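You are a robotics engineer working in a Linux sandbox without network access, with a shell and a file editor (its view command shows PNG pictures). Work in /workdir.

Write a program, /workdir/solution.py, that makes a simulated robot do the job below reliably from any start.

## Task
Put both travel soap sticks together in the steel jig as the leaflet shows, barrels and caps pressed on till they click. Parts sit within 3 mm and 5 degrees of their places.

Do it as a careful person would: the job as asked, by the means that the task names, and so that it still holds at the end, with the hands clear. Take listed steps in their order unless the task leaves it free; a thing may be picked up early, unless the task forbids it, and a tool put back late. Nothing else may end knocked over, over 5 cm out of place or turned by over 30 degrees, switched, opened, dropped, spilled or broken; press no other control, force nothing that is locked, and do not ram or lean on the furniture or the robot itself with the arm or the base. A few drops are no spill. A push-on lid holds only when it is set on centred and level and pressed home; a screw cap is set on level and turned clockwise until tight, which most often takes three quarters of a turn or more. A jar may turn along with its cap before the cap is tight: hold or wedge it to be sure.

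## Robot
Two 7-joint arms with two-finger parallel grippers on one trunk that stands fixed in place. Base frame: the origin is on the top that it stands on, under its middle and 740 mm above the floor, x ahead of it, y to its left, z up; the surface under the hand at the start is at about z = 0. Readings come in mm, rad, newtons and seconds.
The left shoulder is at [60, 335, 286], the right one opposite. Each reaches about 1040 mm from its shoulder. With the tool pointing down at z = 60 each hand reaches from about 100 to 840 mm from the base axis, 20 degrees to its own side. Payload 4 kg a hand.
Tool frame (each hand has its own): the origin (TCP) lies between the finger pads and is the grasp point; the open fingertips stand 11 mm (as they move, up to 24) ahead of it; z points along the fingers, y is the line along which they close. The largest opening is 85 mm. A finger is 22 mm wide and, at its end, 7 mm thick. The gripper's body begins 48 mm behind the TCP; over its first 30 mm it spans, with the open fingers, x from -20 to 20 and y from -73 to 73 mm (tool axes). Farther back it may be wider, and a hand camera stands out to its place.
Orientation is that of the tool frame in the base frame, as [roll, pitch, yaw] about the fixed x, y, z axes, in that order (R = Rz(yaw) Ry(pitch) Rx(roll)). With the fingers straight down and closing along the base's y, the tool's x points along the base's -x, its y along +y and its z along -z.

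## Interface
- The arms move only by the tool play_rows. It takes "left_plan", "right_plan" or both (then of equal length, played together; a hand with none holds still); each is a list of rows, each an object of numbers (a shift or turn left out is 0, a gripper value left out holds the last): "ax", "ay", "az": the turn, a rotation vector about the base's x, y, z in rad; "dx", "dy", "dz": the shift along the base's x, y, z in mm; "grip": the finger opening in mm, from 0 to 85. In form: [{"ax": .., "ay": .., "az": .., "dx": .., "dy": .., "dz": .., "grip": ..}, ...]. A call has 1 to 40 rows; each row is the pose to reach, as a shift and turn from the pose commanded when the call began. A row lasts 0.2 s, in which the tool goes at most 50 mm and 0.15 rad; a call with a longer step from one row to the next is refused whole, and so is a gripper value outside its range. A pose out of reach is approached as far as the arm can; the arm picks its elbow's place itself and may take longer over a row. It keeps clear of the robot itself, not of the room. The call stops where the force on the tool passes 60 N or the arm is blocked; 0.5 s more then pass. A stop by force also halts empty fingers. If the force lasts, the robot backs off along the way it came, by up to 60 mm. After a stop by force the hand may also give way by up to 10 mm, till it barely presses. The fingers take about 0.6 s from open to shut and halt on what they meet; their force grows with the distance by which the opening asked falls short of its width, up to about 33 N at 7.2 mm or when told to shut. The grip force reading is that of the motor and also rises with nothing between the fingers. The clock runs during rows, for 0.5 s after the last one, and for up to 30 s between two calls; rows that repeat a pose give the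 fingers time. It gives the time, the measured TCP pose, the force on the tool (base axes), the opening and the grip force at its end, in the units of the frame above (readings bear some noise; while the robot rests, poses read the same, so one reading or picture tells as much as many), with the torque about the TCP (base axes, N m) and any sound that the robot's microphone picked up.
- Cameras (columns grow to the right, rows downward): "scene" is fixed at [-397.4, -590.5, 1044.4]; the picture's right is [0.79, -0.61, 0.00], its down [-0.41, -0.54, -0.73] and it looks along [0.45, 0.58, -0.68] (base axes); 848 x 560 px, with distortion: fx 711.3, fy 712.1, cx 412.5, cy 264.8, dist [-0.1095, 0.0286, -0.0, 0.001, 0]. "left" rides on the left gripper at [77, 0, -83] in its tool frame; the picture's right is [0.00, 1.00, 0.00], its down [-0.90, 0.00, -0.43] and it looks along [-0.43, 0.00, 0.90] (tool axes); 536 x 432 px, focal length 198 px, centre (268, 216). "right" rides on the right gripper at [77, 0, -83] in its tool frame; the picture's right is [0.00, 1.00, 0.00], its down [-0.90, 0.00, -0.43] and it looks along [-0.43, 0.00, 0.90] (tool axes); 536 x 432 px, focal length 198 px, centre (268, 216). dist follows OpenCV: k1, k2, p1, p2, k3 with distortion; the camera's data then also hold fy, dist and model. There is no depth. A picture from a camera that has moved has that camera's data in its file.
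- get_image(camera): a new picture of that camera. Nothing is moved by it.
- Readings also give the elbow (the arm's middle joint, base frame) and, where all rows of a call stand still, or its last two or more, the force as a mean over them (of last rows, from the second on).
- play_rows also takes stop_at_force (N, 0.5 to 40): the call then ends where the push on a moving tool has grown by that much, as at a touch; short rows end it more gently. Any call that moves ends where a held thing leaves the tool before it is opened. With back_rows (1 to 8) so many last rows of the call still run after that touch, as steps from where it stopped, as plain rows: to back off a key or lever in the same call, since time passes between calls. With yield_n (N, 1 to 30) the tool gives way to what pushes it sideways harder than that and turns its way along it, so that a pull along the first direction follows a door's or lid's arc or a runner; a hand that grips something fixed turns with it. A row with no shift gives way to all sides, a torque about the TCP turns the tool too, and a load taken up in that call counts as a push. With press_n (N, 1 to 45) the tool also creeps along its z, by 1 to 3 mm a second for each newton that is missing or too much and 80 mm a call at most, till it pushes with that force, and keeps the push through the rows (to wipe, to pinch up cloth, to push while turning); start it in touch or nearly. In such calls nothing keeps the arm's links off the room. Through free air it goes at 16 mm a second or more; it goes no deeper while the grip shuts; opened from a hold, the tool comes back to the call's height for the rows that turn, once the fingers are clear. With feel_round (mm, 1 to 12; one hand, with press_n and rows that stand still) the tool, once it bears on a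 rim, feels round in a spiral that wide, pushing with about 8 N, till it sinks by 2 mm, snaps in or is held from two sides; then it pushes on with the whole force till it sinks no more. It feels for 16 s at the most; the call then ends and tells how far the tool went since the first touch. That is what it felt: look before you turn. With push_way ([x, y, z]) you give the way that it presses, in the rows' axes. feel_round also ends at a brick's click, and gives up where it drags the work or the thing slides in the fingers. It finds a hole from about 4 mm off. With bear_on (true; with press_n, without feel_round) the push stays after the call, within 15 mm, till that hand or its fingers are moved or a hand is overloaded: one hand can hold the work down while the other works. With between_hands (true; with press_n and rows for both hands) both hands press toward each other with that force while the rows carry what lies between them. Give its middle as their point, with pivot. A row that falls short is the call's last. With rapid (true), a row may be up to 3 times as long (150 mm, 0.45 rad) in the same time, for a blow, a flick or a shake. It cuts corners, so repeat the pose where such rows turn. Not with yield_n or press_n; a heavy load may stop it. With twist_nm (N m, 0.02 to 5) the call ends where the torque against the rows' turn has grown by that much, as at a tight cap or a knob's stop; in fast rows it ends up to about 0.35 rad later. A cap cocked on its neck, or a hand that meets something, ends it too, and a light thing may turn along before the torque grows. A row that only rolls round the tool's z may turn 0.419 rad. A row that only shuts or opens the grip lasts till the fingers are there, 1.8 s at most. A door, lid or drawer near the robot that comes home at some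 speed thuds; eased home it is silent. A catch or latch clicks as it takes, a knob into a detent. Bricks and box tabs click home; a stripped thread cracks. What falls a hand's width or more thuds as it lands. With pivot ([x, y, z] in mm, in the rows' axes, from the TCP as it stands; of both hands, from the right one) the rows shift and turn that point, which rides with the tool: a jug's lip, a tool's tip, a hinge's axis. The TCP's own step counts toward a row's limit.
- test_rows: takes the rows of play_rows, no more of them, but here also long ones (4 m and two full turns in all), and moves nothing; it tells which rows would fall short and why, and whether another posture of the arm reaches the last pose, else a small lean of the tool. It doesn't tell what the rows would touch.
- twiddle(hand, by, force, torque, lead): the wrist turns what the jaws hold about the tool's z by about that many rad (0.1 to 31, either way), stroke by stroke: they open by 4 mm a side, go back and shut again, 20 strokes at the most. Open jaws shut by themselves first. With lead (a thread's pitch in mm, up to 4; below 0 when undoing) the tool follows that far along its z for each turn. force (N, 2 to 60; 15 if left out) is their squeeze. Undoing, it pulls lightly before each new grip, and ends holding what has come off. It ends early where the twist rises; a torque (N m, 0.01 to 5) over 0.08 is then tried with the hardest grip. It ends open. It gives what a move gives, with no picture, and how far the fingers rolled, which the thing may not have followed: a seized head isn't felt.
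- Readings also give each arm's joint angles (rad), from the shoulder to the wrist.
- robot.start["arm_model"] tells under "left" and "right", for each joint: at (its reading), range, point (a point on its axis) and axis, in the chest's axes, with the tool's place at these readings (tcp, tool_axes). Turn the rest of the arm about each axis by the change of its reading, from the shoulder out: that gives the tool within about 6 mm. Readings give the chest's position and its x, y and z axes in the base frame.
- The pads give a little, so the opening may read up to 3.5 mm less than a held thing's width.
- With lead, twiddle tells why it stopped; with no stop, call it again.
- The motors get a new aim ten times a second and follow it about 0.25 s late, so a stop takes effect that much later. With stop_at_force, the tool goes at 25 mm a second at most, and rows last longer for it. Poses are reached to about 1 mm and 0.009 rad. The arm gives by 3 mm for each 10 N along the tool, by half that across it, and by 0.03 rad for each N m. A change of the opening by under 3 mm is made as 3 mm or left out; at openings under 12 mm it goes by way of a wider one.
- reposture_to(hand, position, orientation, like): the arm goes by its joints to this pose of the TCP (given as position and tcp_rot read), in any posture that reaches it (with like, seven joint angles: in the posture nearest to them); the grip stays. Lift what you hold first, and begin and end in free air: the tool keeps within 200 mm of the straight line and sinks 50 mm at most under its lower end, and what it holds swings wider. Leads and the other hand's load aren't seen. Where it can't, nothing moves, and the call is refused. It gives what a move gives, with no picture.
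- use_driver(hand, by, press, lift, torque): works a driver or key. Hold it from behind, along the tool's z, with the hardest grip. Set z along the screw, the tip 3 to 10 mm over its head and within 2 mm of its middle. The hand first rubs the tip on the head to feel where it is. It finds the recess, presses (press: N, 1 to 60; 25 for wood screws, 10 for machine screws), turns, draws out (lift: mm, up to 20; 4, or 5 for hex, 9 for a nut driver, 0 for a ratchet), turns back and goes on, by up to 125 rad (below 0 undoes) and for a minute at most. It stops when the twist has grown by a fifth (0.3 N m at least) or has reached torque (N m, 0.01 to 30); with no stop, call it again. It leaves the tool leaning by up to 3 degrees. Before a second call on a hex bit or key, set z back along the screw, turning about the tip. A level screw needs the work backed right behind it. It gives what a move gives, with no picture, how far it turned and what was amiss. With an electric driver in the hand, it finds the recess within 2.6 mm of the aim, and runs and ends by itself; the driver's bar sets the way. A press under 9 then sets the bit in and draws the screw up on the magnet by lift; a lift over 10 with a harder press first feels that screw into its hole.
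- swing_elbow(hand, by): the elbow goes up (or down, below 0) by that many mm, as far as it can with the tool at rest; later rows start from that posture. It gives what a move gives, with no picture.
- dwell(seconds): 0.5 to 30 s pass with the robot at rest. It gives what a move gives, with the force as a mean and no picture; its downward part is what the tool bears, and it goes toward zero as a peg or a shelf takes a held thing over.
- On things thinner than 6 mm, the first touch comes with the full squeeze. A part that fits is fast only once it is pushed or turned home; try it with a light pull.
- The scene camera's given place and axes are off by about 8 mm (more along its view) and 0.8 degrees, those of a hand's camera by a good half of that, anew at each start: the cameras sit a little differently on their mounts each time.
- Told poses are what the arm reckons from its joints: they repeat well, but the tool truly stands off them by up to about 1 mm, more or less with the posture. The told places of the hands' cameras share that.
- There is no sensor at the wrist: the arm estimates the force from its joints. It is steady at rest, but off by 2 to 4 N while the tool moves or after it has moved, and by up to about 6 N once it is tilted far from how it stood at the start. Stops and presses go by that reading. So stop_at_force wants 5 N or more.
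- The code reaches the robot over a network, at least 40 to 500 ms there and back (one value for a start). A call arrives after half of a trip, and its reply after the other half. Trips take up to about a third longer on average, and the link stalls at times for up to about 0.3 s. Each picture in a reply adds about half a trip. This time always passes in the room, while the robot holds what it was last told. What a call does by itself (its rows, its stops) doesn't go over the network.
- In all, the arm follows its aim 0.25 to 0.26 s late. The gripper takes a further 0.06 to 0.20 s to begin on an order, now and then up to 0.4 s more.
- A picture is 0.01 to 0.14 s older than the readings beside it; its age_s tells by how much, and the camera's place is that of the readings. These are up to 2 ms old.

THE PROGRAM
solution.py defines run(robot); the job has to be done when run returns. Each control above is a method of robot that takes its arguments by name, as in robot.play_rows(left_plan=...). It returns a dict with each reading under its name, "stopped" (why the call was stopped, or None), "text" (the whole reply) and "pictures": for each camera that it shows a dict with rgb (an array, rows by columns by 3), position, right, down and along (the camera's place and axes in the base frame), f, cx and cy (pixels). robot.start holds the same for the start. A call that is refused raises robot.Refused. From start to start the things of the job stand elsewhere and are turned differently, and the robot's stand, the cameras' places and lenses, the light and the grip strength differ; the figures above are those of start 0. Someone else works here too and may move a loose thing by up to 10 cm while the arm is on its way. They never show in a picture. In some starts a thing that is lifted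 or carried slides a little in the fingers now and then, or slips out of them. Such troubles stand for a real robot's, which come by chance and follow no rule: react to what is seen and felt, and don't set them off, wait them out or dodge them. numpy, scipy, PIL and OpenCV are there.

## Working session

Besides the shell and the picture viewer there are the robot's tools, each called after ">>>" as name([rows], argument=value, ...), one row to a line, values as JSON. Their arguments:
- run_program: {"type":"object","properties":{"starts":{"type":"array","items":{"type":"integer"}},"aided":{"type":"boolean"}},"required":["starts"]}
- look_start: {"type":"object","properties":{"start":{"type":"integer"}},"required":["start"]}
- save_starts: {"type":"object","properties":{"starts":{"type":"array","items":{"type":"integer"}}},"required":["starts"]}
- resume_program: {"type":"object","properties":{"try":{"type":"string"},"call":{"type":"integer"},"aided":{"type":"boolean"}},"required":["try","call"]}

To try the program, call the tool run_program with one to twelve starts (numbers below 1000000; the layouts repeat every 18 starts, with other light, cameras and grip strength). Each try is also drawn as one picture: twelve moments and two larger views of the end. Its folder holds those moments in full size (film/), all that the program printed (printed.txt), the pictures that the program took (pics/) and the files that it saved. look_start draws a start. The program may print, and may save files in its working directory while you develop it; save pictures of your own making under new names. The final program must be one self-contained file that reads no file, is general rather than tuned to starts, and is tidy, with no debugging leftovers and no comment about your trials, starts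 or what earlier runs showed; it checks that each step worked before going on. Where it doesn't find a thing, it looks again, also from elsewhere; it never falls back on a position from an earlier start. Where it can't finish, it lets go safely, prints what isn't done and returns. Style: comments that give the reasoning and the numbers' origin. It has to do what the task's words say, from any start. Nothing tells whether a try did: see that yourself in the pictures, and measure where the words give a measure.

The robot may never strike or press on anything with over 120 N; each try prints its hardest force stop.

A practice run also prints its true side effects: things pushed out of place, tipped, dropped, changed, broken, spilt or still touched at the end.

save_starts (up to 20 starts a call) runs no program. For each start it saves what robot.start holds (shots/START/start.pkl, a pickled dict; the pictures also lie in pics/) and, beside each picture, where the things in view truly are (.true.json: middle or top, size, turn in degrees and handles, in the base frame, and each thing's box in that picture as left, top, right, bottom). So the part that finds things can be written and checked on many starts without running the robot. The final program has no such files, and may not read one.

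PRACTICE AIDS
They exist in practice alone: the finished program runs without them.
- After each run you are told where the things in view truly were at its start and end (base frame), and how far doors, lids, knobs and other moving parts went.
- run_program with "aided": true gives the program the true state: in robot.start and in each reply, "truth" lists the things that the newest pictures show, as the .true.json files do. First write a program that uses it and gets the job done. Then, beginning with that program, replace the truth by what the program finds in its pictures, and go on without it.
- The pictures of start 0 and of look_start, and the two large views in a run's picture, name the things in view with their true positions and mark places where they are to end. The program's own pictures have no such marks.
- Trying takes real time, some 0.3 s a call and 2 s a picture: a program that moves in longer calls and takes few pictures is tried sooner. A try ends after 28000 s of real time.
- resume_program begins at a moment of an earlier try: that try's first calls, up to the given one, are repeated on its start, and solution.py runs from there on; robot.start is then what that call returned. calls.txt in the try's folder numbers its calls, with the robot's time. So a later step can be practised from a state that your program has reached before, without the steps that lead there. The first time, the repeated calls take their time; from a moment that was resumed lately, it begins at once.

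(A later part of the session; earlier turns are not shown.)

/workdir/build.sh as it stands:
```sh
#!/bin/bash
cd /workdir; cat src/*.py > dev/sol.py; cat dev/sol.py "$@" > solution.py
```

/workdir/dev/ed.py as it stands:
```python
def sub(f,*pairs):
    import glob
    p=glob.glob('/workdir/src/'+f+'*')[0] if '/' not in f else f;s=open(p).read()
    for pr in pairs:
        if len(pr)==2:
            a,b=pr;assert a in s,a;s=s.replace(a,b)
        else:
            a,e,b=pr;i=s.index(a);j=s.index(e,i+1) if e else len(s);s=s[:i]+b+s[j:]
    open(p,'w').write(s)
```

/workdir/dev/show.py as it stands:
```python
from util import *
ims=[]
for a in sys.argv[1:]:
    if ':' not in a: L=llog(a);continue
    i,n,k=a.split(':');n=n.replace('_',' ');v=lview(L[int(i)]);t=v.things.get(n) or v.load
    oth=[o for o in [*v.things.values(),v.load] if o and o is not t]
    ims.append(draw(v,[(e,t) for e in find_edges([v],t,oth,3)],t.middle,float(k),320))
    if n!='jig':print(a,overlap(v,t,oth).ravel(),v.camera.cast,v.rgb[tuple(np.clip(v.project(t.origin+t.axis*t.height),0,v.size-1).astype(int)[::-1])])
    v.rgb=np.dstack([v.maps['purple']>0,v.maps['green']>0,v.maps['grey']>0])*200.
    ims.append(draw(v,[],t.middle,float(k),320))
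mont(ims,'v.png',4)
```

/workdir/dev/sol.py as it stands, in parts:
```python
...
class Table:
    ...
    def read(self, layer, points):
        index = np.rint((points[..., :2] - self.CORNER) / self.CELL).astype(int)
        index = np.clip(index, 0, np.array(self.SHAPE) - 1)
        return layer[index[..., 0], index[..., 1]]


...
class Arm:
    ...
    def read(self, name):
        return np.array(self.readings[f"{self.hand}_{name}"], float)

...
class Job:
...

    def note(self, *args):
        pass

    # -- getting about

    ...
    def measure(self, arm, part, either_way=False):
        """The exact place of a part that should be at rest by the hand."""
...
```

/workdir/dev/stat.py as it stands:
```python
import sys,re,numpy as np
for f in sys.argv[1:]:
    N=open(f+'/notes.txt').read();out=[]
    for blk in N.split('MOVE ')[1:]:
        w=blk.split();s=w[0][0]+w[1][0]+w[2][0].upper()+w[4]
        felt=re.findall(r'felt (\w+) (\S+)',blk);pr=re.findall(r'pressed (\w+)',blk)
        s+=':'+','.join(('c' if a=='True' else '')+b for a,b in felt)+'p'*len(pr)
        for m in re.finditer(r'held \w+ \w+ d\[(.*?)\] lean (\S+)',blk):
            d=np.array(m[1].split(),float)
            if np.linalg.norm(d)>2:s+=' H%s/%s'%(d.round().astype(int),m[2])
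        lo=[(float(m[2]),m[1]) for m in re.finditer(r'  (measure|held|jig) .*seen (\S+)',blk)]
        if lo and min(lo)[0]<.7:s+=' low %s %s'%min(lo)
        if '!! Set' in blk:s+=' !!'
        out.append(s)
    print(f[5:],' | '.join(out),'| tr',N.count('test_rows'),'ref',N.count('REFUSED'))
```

>>> run_program(starts=[22,24,25,27,28,29,30,34], aided=true)

```text
start 22: the program ran to its end; ended at 747 s after 338 calls; force stops 0; side effects: none; picture: runs/018_start22/film.png
truly, at the start (base frame, mm): steel jig middle [198.0, -50.0, 10.0], turned -90.0 degrees; purple case foot middle [76.0, -117.0, 12.0], turned -100.0 degrees; purple soap stick middle [78.0, 162.0, 35.0], turned 63.0 degrees; green case foot middle [111.0, -19.0, 12.0], turned 123.0 degrees; green soap stick middle [323.0, -238.0, 35.0], turned -72.0 degrees; purple case barrel middle [122.0, -235.0, 30.0], turned 93.0 degrees; purple case cap middle [320.0, -31.0, 20.0], turned -178.0 degrees; green case barrel middle [71.0, 55.0, 30.0], turned -93.0 degrees; green case cap middle [233.0, 143.0, 20.0], turned 165.0 degrees; soap stick leaflet middle [489.0, -122.0, 133.0], turned -82.0 degrees
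truly, at the end (base frame, mm): steel jig middle [198.0, -50.0, 10.0], turned -90.0 degrees; purple case foot middle [198.0, 1.0, 26.0], turned -100.0 degrees; green case foot middle [199.0, -102.0, 26.0], turned 121.0 degrees; purple case barrel middle [198.0, 1.0, 61.0], turned 93.0 degrees; purple case cap middle [198.0, 1.0, 93.0], turned 166.0 degrees; green case barrel middle [199.0, -102.0, 61.0], turned -104.0 degrees; green case cap middle [199.0, -102.0, 93.0], turned 158.0 degrees
Setback: the green cap slipped out of the fingers.
Setback: the purple cap is no longer where it was.
Both soap sticks are put together; barrels and caps clicked home.

start 24: the program ran to its end; ended at 475 s after 238 calls; force stops 0; side effects: none; picture: runs/018_start24/film.png
truly, at the start (base frame, mm): steel jig middle [205.0, -38.0, 10.0], turned 39.0 degrees; purple case foot middle [125.0, -254.0, 12.0], turned 2.0 degrees; purple soap stick middle [229.0, -174.0, 35.0], turned -71.0 degrees; green case foot middle [143.0, 269.0, 12.0], turned 171.0 degrees; green soap stick middle [111.0, 132.0, 35.0], turned -156.0 degrees; purple case barrel middle [59.0, 226.0, 30.0], turned -146.0 degrees; purple case cap middle [288.0, 133.0, 20.0], turned -72.0 degrees; green case barrel middle [271.0, -254.0, 30.0], turned -70.0 degrees; green case cap middle [24.0, -229.0, 20.0], turned 152.0 degrees
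truly, at the end (base frame, mm): steel jig middle [205.0, -38.0, 10.0], turned 39.0 degrees; purple case foot middle [165.0, -70.0, 26.0], turned 1.0 degrees; green case foot middle [245.0, -6.0, 26.0], turned 171.0 degrees; purple case barrel middle [165.0, -70.0, 61.0], turned -86.0 degrees; purple case cap middle [165.0, -71.0, 93.0], turned -72.0 degrees; green case barrel middle [245.0, -6.0, 61.0], turned -70.0 degrees; green case cap middle [245.0, -6.0, 93.0], turned -118.0 degrees
Both soap sticks are put together; barrels and caps clicked home.

start 25: the program ran to its end; ended at 484 s after 236 calls; force stops 0; side effects: none; picture: runs/018_start25/film.png
truly, at the start (base frame, mm): steel jig middle [240.0, -79.0, 10.0], turned -109.0 degrees; purple case foot middle [95.0, 164.0, 12.0], turned -122.0 degrees; purple soap stick middle [88.0, 64.0, 35.0], turned -74.0 degrees; green soap stick middle [300.0, -345.0, 35.0], turned -127.0 degrees; purple case barrel middle [97.0, -223.0, 30.0], turned -170.0 degrees; purple case cap middle [183.0, -343.0, 20.0], turned 36.0 degrees; green case barrel middle [-12.0, 189.0, 30.0], turned -81.0 degrees; green case cap middle [187.0, 127.0, 20.0], turned -110.0 degrees; soap stick leaflet middle [504.0, 2.0, 133.0], turned -85.0 degrees
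truly, at the end (base frame, mm): steel jig middle [240.0, -79.0, 10.0], turned -109.0 degrees; purple case foot middle [257.0, -30.0, 26.0], turned -122.0 degrees; green case foot middle [223.0, -128.0, 26.0], turned 102.0 degrees; purple case barrel middle [257.0, -30.0, 61.0], turned -170.0 degrees; purple case cap middle [257.0, -30.0, 93.0], turned 20.0 degrees; green case barrel middle [223.0, -128.0, 61.0], turned -80.0 degrees; green case cap middle [223.0, -128.0, 93.0], turned -110.0 degrees
Both soap sticks are put together; barrels and caps clicked home.

start 27: the program ran to its end; ended at 594 s after 290 calls; force stops 0; side effects: none; picture: runs/018_start27/film.png
truly, at the start (base frame, mm): steel jig middle [244.0, 88.0, 10.0], turned -17.0 degrees; purple case foot middle [31.0, 163.0, 12.0], turned 82.0 degrees; purple soap stick middle [232.0, 428.0, 35.0], turned -124.0 degrees; green case foot middle [184.0, -78.0, 12.0], turned -166.0 degrees; green soap stick middle [331.0, -36.0, 35.0], turned -80.0 degrees; purple case barrel middle [241.0, 234.0, 30.0], turned -121.0 degrees; purple case cap middle [26.0, -122.0, 20.0], turned 169.0 degrees; green case barrel middle [98.0, -43.0, 30.0], turned 48.0 degrees; green case cap middle [277.0, 311.0, 20.0], turned -28.0 degrees; soap stick leaflet middle [514.0, 76.0, 133.0], turned -87.0 degrees
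truly, at the end (base frame, mm): steel jig middle [244.0, 88.0, 10.0], turned -17.0 degrees; purple case foot middle [194.0, 103.0, 26.0], turned 81.0 degrees; green case foot middle [294.0, 73.0, 26.0], turned -167.0 degrees; purple case barrel middle [194.0, 103.0, 61.0], turned -120.0 degrees; purple case cap middle [194.0, 103.0, 93.0], turned 168.0 degrees; green case barrel middle [294.0, 73.0, 61.0], turned 49.0 degrees; green case cap middle [294.0, 73.0, 93.0], turned -60.0 degrees
Setback: the green cap slipped out of the fingers.
Both soap sticks are put together; barrels and caps clicked home.

start 28: the program ran to its end; ended at 1402 s after 633 calls; force stops 0; side effects: none; picture: runs/018_start28/film.png
truly, at the start (base frame, mm): steel jig middle [330.0, -20.0, 10.0], turned 88.0 degrees; purple case foot middle [87.0, 29.0, 12.0], turned -12.0 degrees; purple soap stick middle [168.0, 130.0, 35.0], turned -78.0 degrees; green case foot middle [259.0, -175.0, 12.0], turned -69.0 degrees; green soap stick middle [202.0, -139.0, 35.0], turned 84.0 degrees; purple case barrel middle [271.0, -322.0, 30.0], turned 26.0 degrees; purple case cap middle [15.0, -190.0, 20.0], turned -156.0 degrees; green case barrel middle [252.0, 158.0, 30.0], turned -112.0 degrees; green case cap middle [179.0, 27.0, 20.0], turned -177.0 degrees; soap stick leaflet middle [500.0, -195.0, 133.0], turned -90.0 degrees
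truly, at the end (base frame, mm): steel jig middle [330.0, -20.0, 10.0], turned 88.0 degrees; purple case foot middle [328.0, -72.0, 26.0], turned -24.0 degrees; green case foot middle [332.0, 33.0, 26.0], turned -69.0 degrees; purple case barrel middle [328.0, -72.0, 61.0], turned 32.0 degrees; purple case cap middle [328.0, -72.0, 93.0], turned -142.0 degrees; green case barrel middle [332.0, 33.0, 61.0], turned -111.0 degrees; green case cap middle [332.0, 33.0, 93.0], turned -178.0 degrees
Setback: the purple foot is no longer where it was.
Setback: the purple foot slipped out of the fingers.
Setback: the purple barrel slipped out of the fingers.
Setback: the purple barrel is the other way round.
Setback: the purple barrel is the other way round.
Setback: the purple barrel is the other way round.
Both soap sticks are put together; barrels and caps clicked home.

start 29: the program ran to its end; ended at 547 s after 237 calls; force stops 0; side effects: none; picture: runs/018_start29/film.png
truly, at the start (base frame, mm): steel jig middle [215.0, -92.0, 10.0], turned -89.0 degrees; purple case foot middle [103.0, 50.0, 12.0], turned -2.0 degrees; purple soap stick middle [217.0, 162.0, 35.0], turned 91.0 degrees; green case foot middle [233.0, -386.0, 12.0], turned 28.0 degrees; green soap stick middle [202.0, -280.0, 35.0], turned 39.0 degrees; purple case barrel middle [31.0, -101.0, 30.0], turned 166.0 degrees; purple case cap middle [99.0, -192.0, 20.0], turned -105.0 degrees; green case barrel middle [331.0, -135.0, 30.0], turned -111.0 degrees; green case cap middle [189.0, 57.0, 20.0], turned 89.0 degrees; soap stick leaflet middle [525.0, -91.0, 133.0], turned -88.0 degrees
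truly, at the end (base frame, mm): steel jig middle [215.0, -92.0, 10.0], turned -89.0 degrees; purple case foot middle [214.0, -40.0, 26.0], turned -4.0 degrees; green case foot middle [215.0, -145.0, 26.0], turned 28.0 degrees; purple case barrel middle [214.0, -40.0, 61.0], turned 165.0 degrees; purple case cap middle [214.0, -40.0, 93.0], turned -105.0 degrees; green case barrel middle [215.0, -145.0, 61.0], turned -110.0 degrees; green case cap middle [215.0, -145.0, 93.0], turned 89.0 degrees
Both soap sticks are put together; barrels and caps clicked home.

start 30: the program ran to its end; ended at 626 s after 289 calls; force stops 0; side effects: none; picture: runs/018_start30/film.png
truly, at the start (base frame, mm): steel jig middle [189.0, -96.0, 10.0], turned 80.0 degrees; purple case foot middle [238.0, 217.0, 12.0], turned 118.0 degrees; purple soap stick middle [204.0, 92.0, 35.0], turned -40.0 degrees; green case foot middle [374.0, -204.0, 12.0], turned 87.0 degrees; green soap stick middle [78.0, -49.0, 35.0], turned -170.0 degrees; purple case barrel middle [38.0, 93.0, 30.0], turned -161.0 degrees; purple case cap middle [24.0, -187.0, 20.0], turned 31.0 degrees; green case barrel middle [168.0, 259.0, 30.0], turned 94.0 degrees; green case cap middle [277.0, 140.0, 20.0], turned -68.0 degrees; soap stick leaflet middle [497.0, 118.0, 133.0], turned -95.0 degrees
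truly, at the end (base frame, mm): steel jig middle [189.0, -96.0, 10.0], turned 80.0 degrees; purple case foot middle [179.0, -147.0, 26.0], turned 117.0 degrees; green case foot middle [199.0, -45.0, 26.0], turned 74.0 degrees; purple case barrel middle [179.0, -147.0, 61.0], turned -162.0 degrees; purple case cap middle [179.0, -147.0, 93.0], turned 31.0 degrees; green case barrel middle [199.0, -45.0, 61.0], turned 94.0 degrees; green case cap middle [199.0, -45.0, 93.0], turned -68.0 degrees
Setback: the green foot is no longer where it was.
Both soap sticks are put together; barrels and caps clicked home.

start 34: the program ran to its end; ended at 887 s after 413 calls; force stops 0; side effects: none; picture: runs/018_start34/film.png
truly, at the start (base frame, mm): steel jig middle [106.0, 185.0, 10.0], turned 157.0 degrees; purple case foot middle [285.0, 320.0, 12.0], turned 54.0 degrees; purple soap stick middle [317.0, 139.0, 35.0], turned 86.0 degrees; green case foot middle [326.0, 56.0, 12.0], turned -106.0 degrees; green soap stick middle [74.0, -27.0, 35.0], turned 10.0 degrees; purple case barrel middle [131.0, -80.0, 30.0], turned 164.0 degrees; purple case cap middle [364.0, -26.0, 20.0], turned -16.0 degrees; green case barrel middle [352.0, 261.0, 30.0], turned 170.0 degrees; green case cap middle [246.0, 435.0, 20.0], turned -156.0 degrees; soap stick leaflet middle [524.0, 66.0, 133.0], turned -92.0 degrees
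truly, at the end (base frame, mm): steel jig middle [106.0, 185.0, 10.0], turned 157.0 degrees; purple case foot middle [154.0, 165.0, 26.0], turned 53.0 degrees; purple soap stick middle [154.0, 166.0, 72.0], turned 87.0 degrees; green case foot middle [58.0, 205.0, 26.0], turned 23.0 degrees; purple case barrel middle [154.0, 165.0, 61.0], turned 164.0 degrees; purple case cap middle [154.0, 165.0, 93.0], turned -29.0 degrees; green case barrel middle [58.0, 205.0, 61.0], turned -29.0 degrees; green case cap middle [58.0, 205.0, 93.0], turned 99.0 degrees
Setback: the green barrel slipped out of the fingers.
Setback: the purple cap is no longer where it was.
Both soap sticks are put together; barrels and caps clicked home.
```

```bash
cd /workdir && python3 dev/stat.py runs/018*; grep -v test_rows runs/018_start28/notes.txt | grep -B10 -A12 'other way' | cut -c1-170
```

```text
018_start22 gfL-10:-0.1 | pfL0:0.1 | gbR-10:1.4p | pbL-10:5.4p H[ 0 -1  2]/0.0 | gsL0:-0.6 | psR0:-0.2 | gcR0: !! | gcR0:c0.7 | pcL0: !! | pcL0:c0.3 | tr 0 ref 0
018_start24 gfR-10:0.2 | pfL-20:-0.3 | gbL0:3.2p | pbR-10:4.9p | gsR0:-0.5 | psL0:0.0 | gcL-10:c0.3 H[-3 -1  0]/1.9 | pcL0:c1.2 H[-1 -1  1]/0.1 | tr 0 ref 0
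018_start25 gfL-10:-0.2 | pfR0:1.9 H[1 0 2]/0.0 | gbR0:3.6p | pbL-10:4.0p | gsR0:-0.6 | psR0:2.0 H[0 0 2]/0.4 | gcR0:c0.1 | pcL-10:c-0.2 | tr 0 ref 0
018_start27 gfL0:-0.1 | pfR0:-0.0 | gbL-10:2.8p | pbR0:3.5p H[1 0 6]/0.1 | gsR0:-0.7 | psL-10:-0.6 | gcR0: !! | gcR0:c0.8 H[1 0 4]/0.3 | pcL0:c0.0 | tr 0 ref 0
018_start28 gfL0:-0.2 | pfR-20: !! | pfL0: !! | pfL0:0.3 | gbR0:2.6p | pbL0: !! | pbR55: !! | pbR55: !! | pbR55: !! | pbR45: low 0.2 held | pbL0:4.0p | gsL0:-0.8 | psR0:-0.6 | gcR0:c0.1 | pcL0:c-0.1 | tr 0 ref 0
018_start29 gfL10:-0.4 | pfR-10:0.0 | gbL0:3.4p | pbL0:3.2p | gsL0:0.0 | psR0:-0.4 | gcL0:c-2.1 | pcL0:c0.1 | tr 0 ref 0
018_start30 gfR0: !! | gfL0:-0.2 | pfL-10:0.0 | gbR-10:3.1p | pbR-10:4.0p | gsL0:-0.8 | psL0:0.1 | gcR0:c-0.2 | pcL0:c0.2 | tr 0 ref 0
018_start34 gfR-10:0.3 | pfR0:-0.3 | gbR-10: !! | gbL-95: H[1 0 6]/96.2 | gbR45: H[ 0  0 -4]/0.5 low 0.22 held | gbR-10:1.2p H[-2  2 -2]/0.2 | pbR0:3.9p | gsL-25: H[  0   0 -11]/0.2 | gsR-10:-0.1 | psR0:-3.4 H[ 3  6 -3]/12.1 low 0.67 measure | gcL-20:c0.0 | pcR0: !! | pcR0:c1.5 H[0 0 5]/0.1 | tr 0 ref 0
[233/54]  measure green barrel d[-0.4  0.7  0. ] lean 0.0 seen 0.96 err[ 1.  -1.3  0. ] tilt 0
[240/54]MOVE purple barrel left tilt 0 pick -75 place -75 goal [328.1 -74.1  31. ] [0. 0. 1.]
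[243/55]  measure purple barrel d[0.1 1.3 0. ] lean 0.0 seen 0.91 err[-1.2  1.2  0. ] tilt 0
[245/56]  measure purple barrel d[-0.5 -0.   0. ] lean 0.0 seen 0.88 err[-1.8  1.2  0. ] tilt 0
[246/56]  width 44.1
  #247 play_rows stopped in row 7 (left hand): the held thing left the tool; the commanded pose is now the measured one []
!! Setback: the purple barrel slipped out of the fingers.
[292/66]MOVE purple barrel right tilt 55 pick 90 place 90 goal [330. 250.   0.] [0. 0. 1.]
[295/67]  measure purple barrel d[ 1.1 -2.8  0. ] lean 90.0 seen 0.91 err[ 0.1 -3.  -0.5] tilt 90
[297/68]  measure purple barrel d[-0.5 40.1  0. ] lean 90.0 seen 0.83 err[  0.2 -22.8  -0.5] tilt 90
!! Setback: the purple barrel is the other way round.
[359/84]MOVE purple barrel right tilt 55 pick 90 place 75 goal [330. 250.   0.] [0. 0. 1.]
[362/85]  measure purple barrel d[ 1.9 -2.6  0. ] lean 90.0 seen 0.90 err[ 0.3 -2.6 -0.5] tilt 90
[364/86]  measure purple barrel d[-0.4 38.2 -0. ] lean 90.0 seen 0.82 err[  0.2 -24.4  -0.5] tilt 90
!! Setback: the purple barrel is the other way round.
[426/102]MOVE purple barrel right tilt 55 pick 90 place 60 goal [330. 250.   0.] [0. 0. 1.]
[429/103]  measure purple barrel d[ 1.7 -2.9  0. ] lean 90.0 seen 0.89 err[ 0.1 -2.9 -0.5] tilt 90
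[431/104]  measure purple barrel d[ 0.1 38.1  0. ] lean 90.0 seen 0.84 err[  0.2 -24.8  -0.5] tilt 90
!! Setback: the purple barrel is the other way round.
[493/120]MOVE purple barrel right tilt 45 pick 90 place 15 goal [330. 250.   0.] [0. 0. 1.]
[496/121]  measure purple barrel d[ 0.8 -3.   0. ] lean 90.0 seen 0.82 err[-0.2 -3.1 -0.5] tilt 90
[499/122]  width 44.8
[503/123]  held purple barrel d[-1.2 -0.3  1. ] lean 0.3 seen 0.20 err[ 0.1 -0.4 -0.9] tilt 0
[508/124]  measure purple barrel d[-1.2 -0.2  0. ] lean 0.0 seen 0.89 err[-0.2 -0.2  0. ] tilt 0
[513/124]MOVE purple barrel left tilt 0 pick -105 place -30 goal [326.  -73.2  31. ] [0. 0. 1.]
[516/125]  measure purple barrel d[-1.   1.4  0. ] lean 0.0 seen 0.93 err[-1.2  1.2  0. ] tilt 0
[518/126]  measure purple barrel d[-0.5  0.5  0. ] lean 0.0 seen 0.90 err[-1.8  1.7  0. ] tilt 0
[519/126]  width 44.8
[524/127]  held purple barrel d[0.1 0.3 1.2] lean 0.0 seen 0.81 err[-0.7  1.   1.4] tilt 0
[524/127]  jig jig d[0.8 3.2 0. ] lean 0.0 seen 1.00 err[-0.9  1.7  3. ] tilt 0
[524/127]  base purple foot d[-0.5 -0.6  0. ] lean 0.0 seen 0.86 err[-1.7  0.4 -0.4] tilt 0
```

```bash
cd /workdir && export OMP_NUM_THREADS=1 OPENBLAS_NUM_THREADS=1 && python3 dev/show.py 018_start28 67:purple_barrel:3 68:purple_barrel:1.6 123:purple_barrel:1.6; grep -v test_rows runs/018_start34/notes.txt | grep -A50 'MOVE green stick left' | cut -c1-170
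```

```text
67:purple_barrel:3 [0.69 0.18 1.83 0.17] [ 0.01 -0.02] [61. 61. 55.]
68:purple_barrel:1.6 [0.29 0.03 1.87 0.13] [ 0.01 -0.02] [48. 46. 40.]
123:purple_barrel:1.6 [0.   0.05 1.86 0.14] [ 0.01 -0.02] [92. 76. 60.]
[249/49]MOVE green stick left tilt -25 pick -30 place -15 goal [ 190. -140.    0.] [0. 0. 1.]
[253/50]  measure green stick d[-0.6 -0.5  0. ] lean 0.0 seen 0.96 err[0.4 0.3 0. ] tilt 0
[255/51]  measure green stick d[ 0.  -0.4  0. ] lean 0.0 seen 0.96 err[ 0.5 -0.1  0. ] tilt 0
[256/51]  width 23.5
[260/52]  held green stick d[  0.    0.  -10.9] lean 0.2 seen 0.96 err[ 0.1 -0.9 -1. ] tilt 0
[265/53]  measure green stick d[1.5 0.1 0. ] lean 0.0 seen 0.98 err[0.5 0.1 0. ] tilt 0
[270/53]MOVE green stick right tilt -10 pick 60 place -45 goal [ 59.2 204.7  37.3] [0. 0. 1.]
[273/54]  measure green stick d[-0.4  0.2  0. ] lean 0.0 seen 0.99 err[0.1 0.2 0. ] tilt 0
[275/55]  measure green stick d[0.1 0.4 0. ] lean 0.0 seen 0.97 err[0.2 0.6 0. ] tilt 0
[276/55]  width 23.5
[280/56]  held green stick d[ 0.1  0.1 -0.2] lean 0.3 seen 0.95 err[-0.3  0.7 -0.4] tilt 0
[280/56]  jig jig d[-1.1  1.2  0. ] lean 0.0 seen 1.00 err[-0.8  0.8  3. ] tilt 0
[280/56]  base green foot d[0. 0. 0.] lean 0.0 seen 0.00 err[ 1.1 -0.8 -0.4] tilt 0
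[280/56]  base green barrel d[-0.3  0.4  0. ] lean 0.0 seen 1.00 err[-0.1  0.4 -0. ] tilt 0
[282/56]  aligned [-0.4  0.3 59.8]
[286/57]  held green stick d[-0.2 -0.2 -0. ] lean 0.2 seen 0.92 err[-0.2  0.4  0.2] tilt 0
[286/57]  felt False -0.1 [ 0.3  0.1 -0.1]
[289/58]  measure green stick d[-0.1  0.2  0. ] lean 0.0 seen 0.85 err[-0.3  0.6  0.3] tilt 0
[296/58]MOVE purple stick right tilt 0 pick 60 place 60 goal [152.9 166.4  37.3] [0. 0. 1.]
[299/59]  measure purple stick d[-0.4 -0.1  0. ] lean 0.0 seen 0.87 err[-0.2  0.5  0. ] tilt 0
[301/60]  measure purple stick d[-0.1 -0.2  0. ] lean 0.0 seen 0.83 err[-0.3  0.3  0. ] tilt 0
[302/60]  width 33.6
[306/61]  held purple stick d[ 0.4 -0.2 -0.5] lean 0.2 seen 0.85 err[-0.6 -0.8 -0.9] tilt 0
[306/61]  jig jig d[ 0.7 -0.4  0. ] lean 0.0 seen 1.00 err[-0.   0.4  3. ] tilt 0
[306/61]  base purple foot d[0. 0. 0.] lean 0.0 seen 0.00 err[ 0.   0.5 -0.4] tilt 0
[306/61]  base purple barrel d[-0.2 -0.2  0. ] lean 0.0 seen 1.00 err[-0.7  0.6 -0. ] tilt 0
[308/61]  aligned [ 0.5 -0.1 60.2]
[312/62]  held purple stick d[ 3.2  6.2 -2.9] lean 12.1 seen 0.73 err[-0.9 -0.1 -3.9] tilt 0
[312/62]  felt False -3.4 [ 0.1  0.4 -0.5]
[315/63]  measure purple stick d[0.4 0.6 0. ] lean 0.0 seen 0.67 err[-0.3  0.2  0.3] tilt 0
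[320/63]MOVE green cap left tilt -20 pick 30 place -75 goal [ 58.7 206.   73. ] [0. 0. 1.]
[323/64]  measure green cap d[-1.2 -1.2  0. ] lean 0.0 seen 0.97 err[ 0.9 -1.5  0. ] tilt 0
[325/65]  measure green cap d[0.4 0.  0. ] lean 0.0 seen 0.98 err[ 1.2 -1.4  0. ] tilt 0
[326/65]  width 35.9
[331/66]  held green cap d[1.1 0.3 0.1] lean 0.3 seen 0.98 err[1.4 0.1 0.4] tilt 0
[331/66]  jig jig d[1.1 0.3 0. ] lean 0.0 seen 1.00 err[1.1 0.7 3. ] tilt 0
[331/66]  base green foot d[0. 0. 0.] lean 0.0 seen 0.00 err[ 3.1 -0.7 -0.4] tilt 0
[331/66]  base green barrel d[-0.7 -0.6  0. ] lean 0.0 seen 1.00 err[ 1.1 -0.2 -0. ] tilt 0
[331/66]  base green stick d[-0.1 -0.6  0. ] lean 0.0 seen 0.79 err[1.5 0.1 0.3] tilt 0
[333/66]  aligned [ 0.7 -0.5 40. ]
  #334 play_rows stopped in row 32 (left hand): the force on the tool changed by as much as was asked; the commanded pose now lies on the row's line, as far along as the 
[334/66]  felt True 0.0 [-0.5 -1.  -0. ]
[337/67]  measure green cap d[-0.2  0.   0. ] lean 0.0 seen 0.97 err[1.9 0.8 0. ] tilt 0
[345/67]MOVE purple cap right tilt 0 pick 45 place 45 goal [154.4 165.8  73. ] [0. 0. 1.]
[348/68]  measure purple cap d[-0.4 -0.5  0. ] lean 0.0 seen 0.97 err[0.5 0.1 0. ] tilt 0
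!! Setback: the purple cap is no longer where it was.
[394/79]MOVE purple cap right tilt 0 pick 90 place 75 goal [154.  165.9  73. ] [0. 0. 1.]
[397/80]  measure purple cap d[-0.2  0.4  0. ] lean 0.0 seen 0.96 err[0.4 1.3 0. ] tilt 0
[399/81]  measure purple cap d[ 0.1  0.4 40. ] lean 180.0 seen 0.94 err[0.4 1.8 0. ] tilt 0
[400/81]  width 45.1
[404/82]  held purple cap d[ 0.1 -0.   5.3] lean 0.1 seen 0.98 err[-0.4  1.3  0.9] tilt 0
```

View /workdir/v.png

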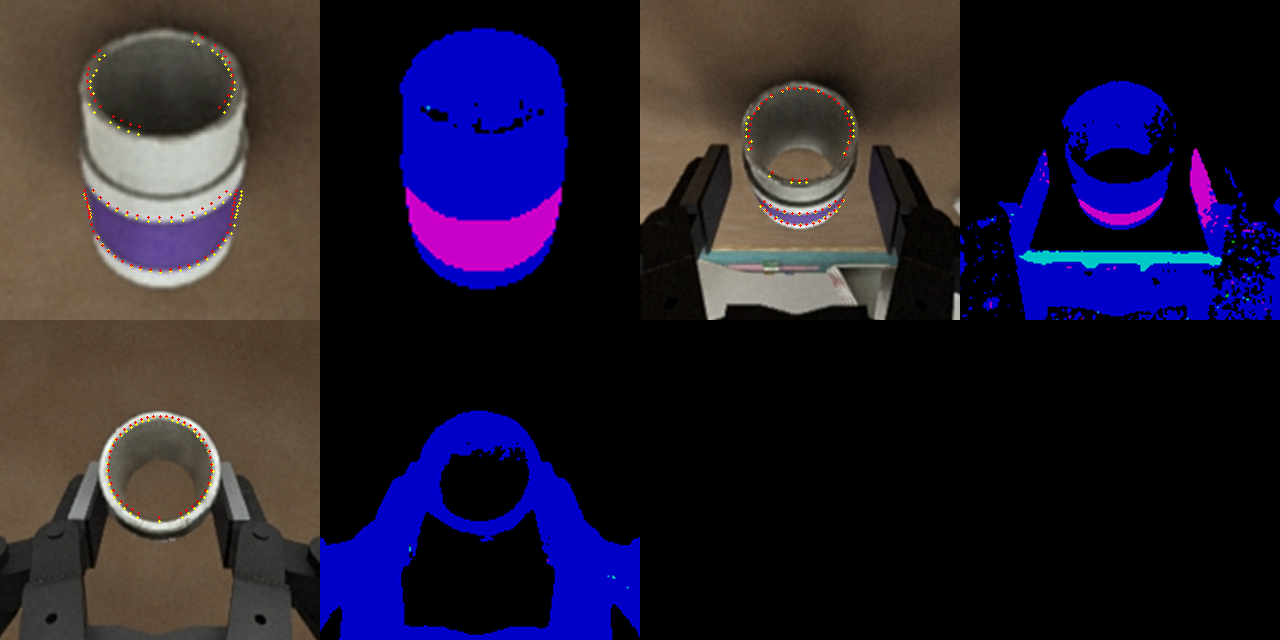

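```bash
cd /workdir && export OMP_NUM_THREADS=1 OPENBLAS_NUM_THREADS=1 && grep -c "other way" runs/01[4-8]*/notes.txt | grep -v ':0'; grep -h "measure.*tilt" runs/01[4-8]*/notes.txt | awk '{for(i=1;i<=NF;i++){if($i=="lean")l=$(i+1)}; t=$NF; if((l-t)>20||(t-l)>20)print}' | cut -c1-150; python3 dev/show.py 018_start34 62:purple_stick:1.6 63:purple_stick:3 81:purple_cap:1.6 61:purple_stick:1.6
```

```text
runs/017_start38/notes.txt:2
runs/018_start28/notes.txt:3
[122/27]  measure purple foot d[-1.8  3.9  0. ] lean 180.0 seen 0.75 err[-3.3  1.9 -0.3] tilt 0
[124/28]  measure purple foot d[-0.   0.8  0. ] lean 180.0 seen 0.40 err[-3.4  2.7 -0.3] tilt 0
[107/25]  measure green foot d[-0.7  3.2 -0. ] lean 90.5 seen 0.93 err[-0.2 -0.5 -5.4] tilt 0
[109/26]  measure green foot d[ 1.4 -0.5 -0. ] lean 90.5 seen 0.74 err[ 0.  -0.8 -5.4] tilt 0
[111/27]  measure green foot d[-0.8 -0.  -0. ] lean 90.5 seen 0.79 err[-0.5 -0.9 -5.4] tilt 0
[124/29]  measure green foot d[4.2 0.4 0. ] lean 0.0 seen 0.76 err[ 3.2  9.4 -6.3] tilt 90
[95/22]  measure green foot d[-1.9  3.2  0. ] lean 180.0 seen 0.70 err[ 1.7 -0.2 -0.3] tilt 0
[97/23]  measure green foot d[-0.4  0.   0. ] lean 180.0 seen 0.56 err[ 1.3 -0.2 -0.3] tilt 0
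[99/24]  measure green foot d[0.8 1.2 0. ] lean 180.0 seen 0.56 err[ 1.   0.  -0.3] tilt 0
[135/31]  measure green foot d[-0.5  2.8  0. ] lean 0.0 seen 1.00 err[ 2.5  1.8 -0.3] tilt 180
[143/32]  measure green foot d[-6.  -1.7  0. ] lean 0.0 seen 0.96 err[-3.6  0.  -0.3] tilt 180
[145/33]  measure green foot d[-3.2 -0.1  0. ] lean 0.0 seen 0.49 err[-6.8 -0.1 -0.3] tilt 180
[147/34]  measure green foot d[ 0.  -0.7  0. ] lean 0.0 seen 0.46 err[-6.7 -1.8 -0.3] tilt 180
[207/46]  measure green foot d[-1.8 -2.2  0. ] lean 0.0 seen 0.80 err[-1.8 -1.2 -0.3] tilt 180
[223/45]  measure purple cap d[-0.2 -0.5 40. ] lean 180.0 seen 0.94 err[0.5 2.9 0. ] tilt 0
[226/45]  measure purple cap d[-0.  -0.6 40. ] lean 180.0 seen 0.93 err[-1.8 -1.3  0. ] tilt 0
[254/53]  measure green cap d[ 0.  -0.6 40. ] lean 180.0 seen 0.93 err[-0.5 -1.   0. ] tilt 0
[199/41]  measure green cap d[ 0.5  0.4 40. ] lean 180.0 seen 0.93 err[0.9 0.2 0. ] tilt 0
[252/53]  measure green cap d[ 0.1  0.6 40. ] lean 180.0 seen 0.93 err[-0.3  0.6  0. ] tilt 0
[399/81]  measure purple cap d[ 0.1  0.4 40. ] lean 180.0 seen 0.94 err[0.4 1.8 0. ] tilt 0
62:purple_stick:1.6 [0.57 0.13 0.   0.  ] [-0.03 -0.06] [133. 107. 150.]
63:purple_stick:3 [0.65 0.14 0.   0.  ] [-0.03 -0.06] [184. 154. 201.]
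81:purple_cap:1.6 [1.   0.04 0.   0.  ] [-0.03 -0.06] [55. 38. 77.]
61:purple_stick:1.6 [0.86 0.13 0.   0.  ] [-0.03 -0.06] [152. 122. 170.]
```

View /workdir/v.png

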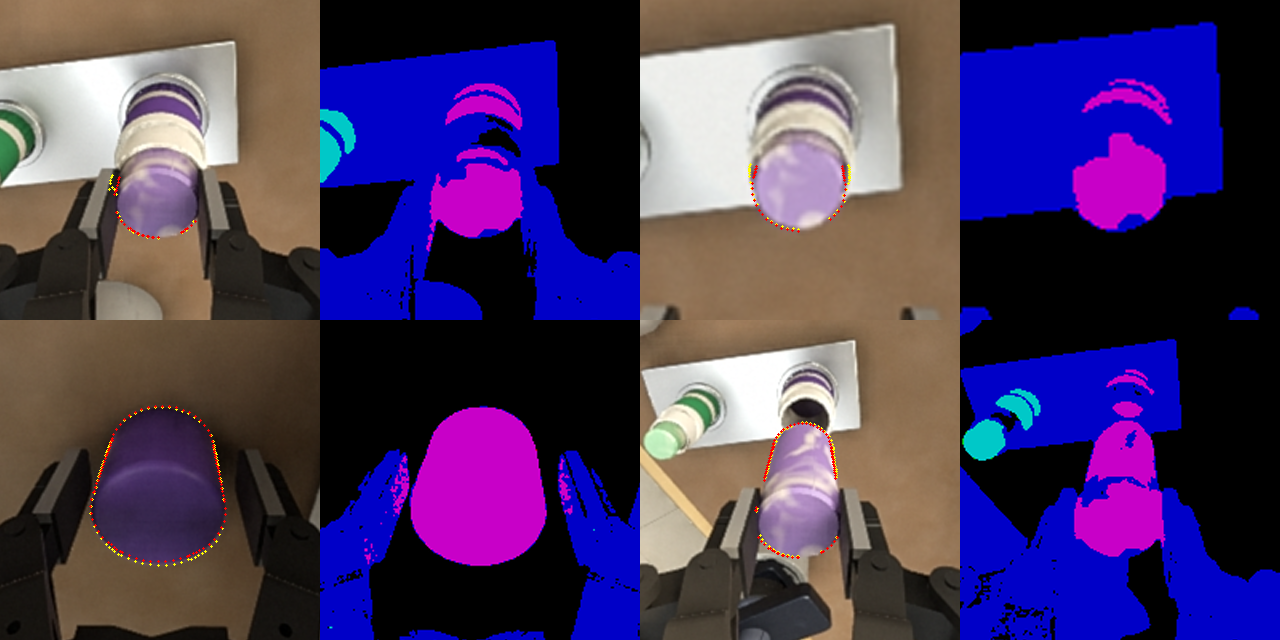

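```bash
cd /workdir && cat > /tmp/e.py <<'EOF'
import sys;sys.path.insert(0,'dev')
from ed import sub
sub('70',('''        # The first look is from as far as the goal will be seen, so the camera's errors cancel.
        close = self.measure(arm, part, either_way=True)
''','''        close = self.measure(arm, part, either_way=part.kind == "foot")  # from afar its ends look alike
        # The first look is from as far as the goal will be seen, so the camera's errors cancel.
'''))
EOF
python3 /tmp/e.py
cat > final.sh <<'EOF'
#!/bin/bash
# builds the final solution.py: the sources without the logging hooks
cd /workdir; ./build.sh; python3 - <<'PY'
import re
s=open('dev/sol.py').read()
s=s.replace('''    def note(self, *args):
        pass

''','')
s=re.sub(r'(?m)^ *self\.note\(.*\n','',s)
open('solution.py','w').write(s)
PY
python3 -m pyflakes solution.py 2>/dev/null; grep -n "note" solution.py; python3 -c "import solution"; rm -rf __pycache__
EOF
chmod +x final.sh; ./final.sh; ./build.sh dev/x_log.py
```

```text
(no output)
```

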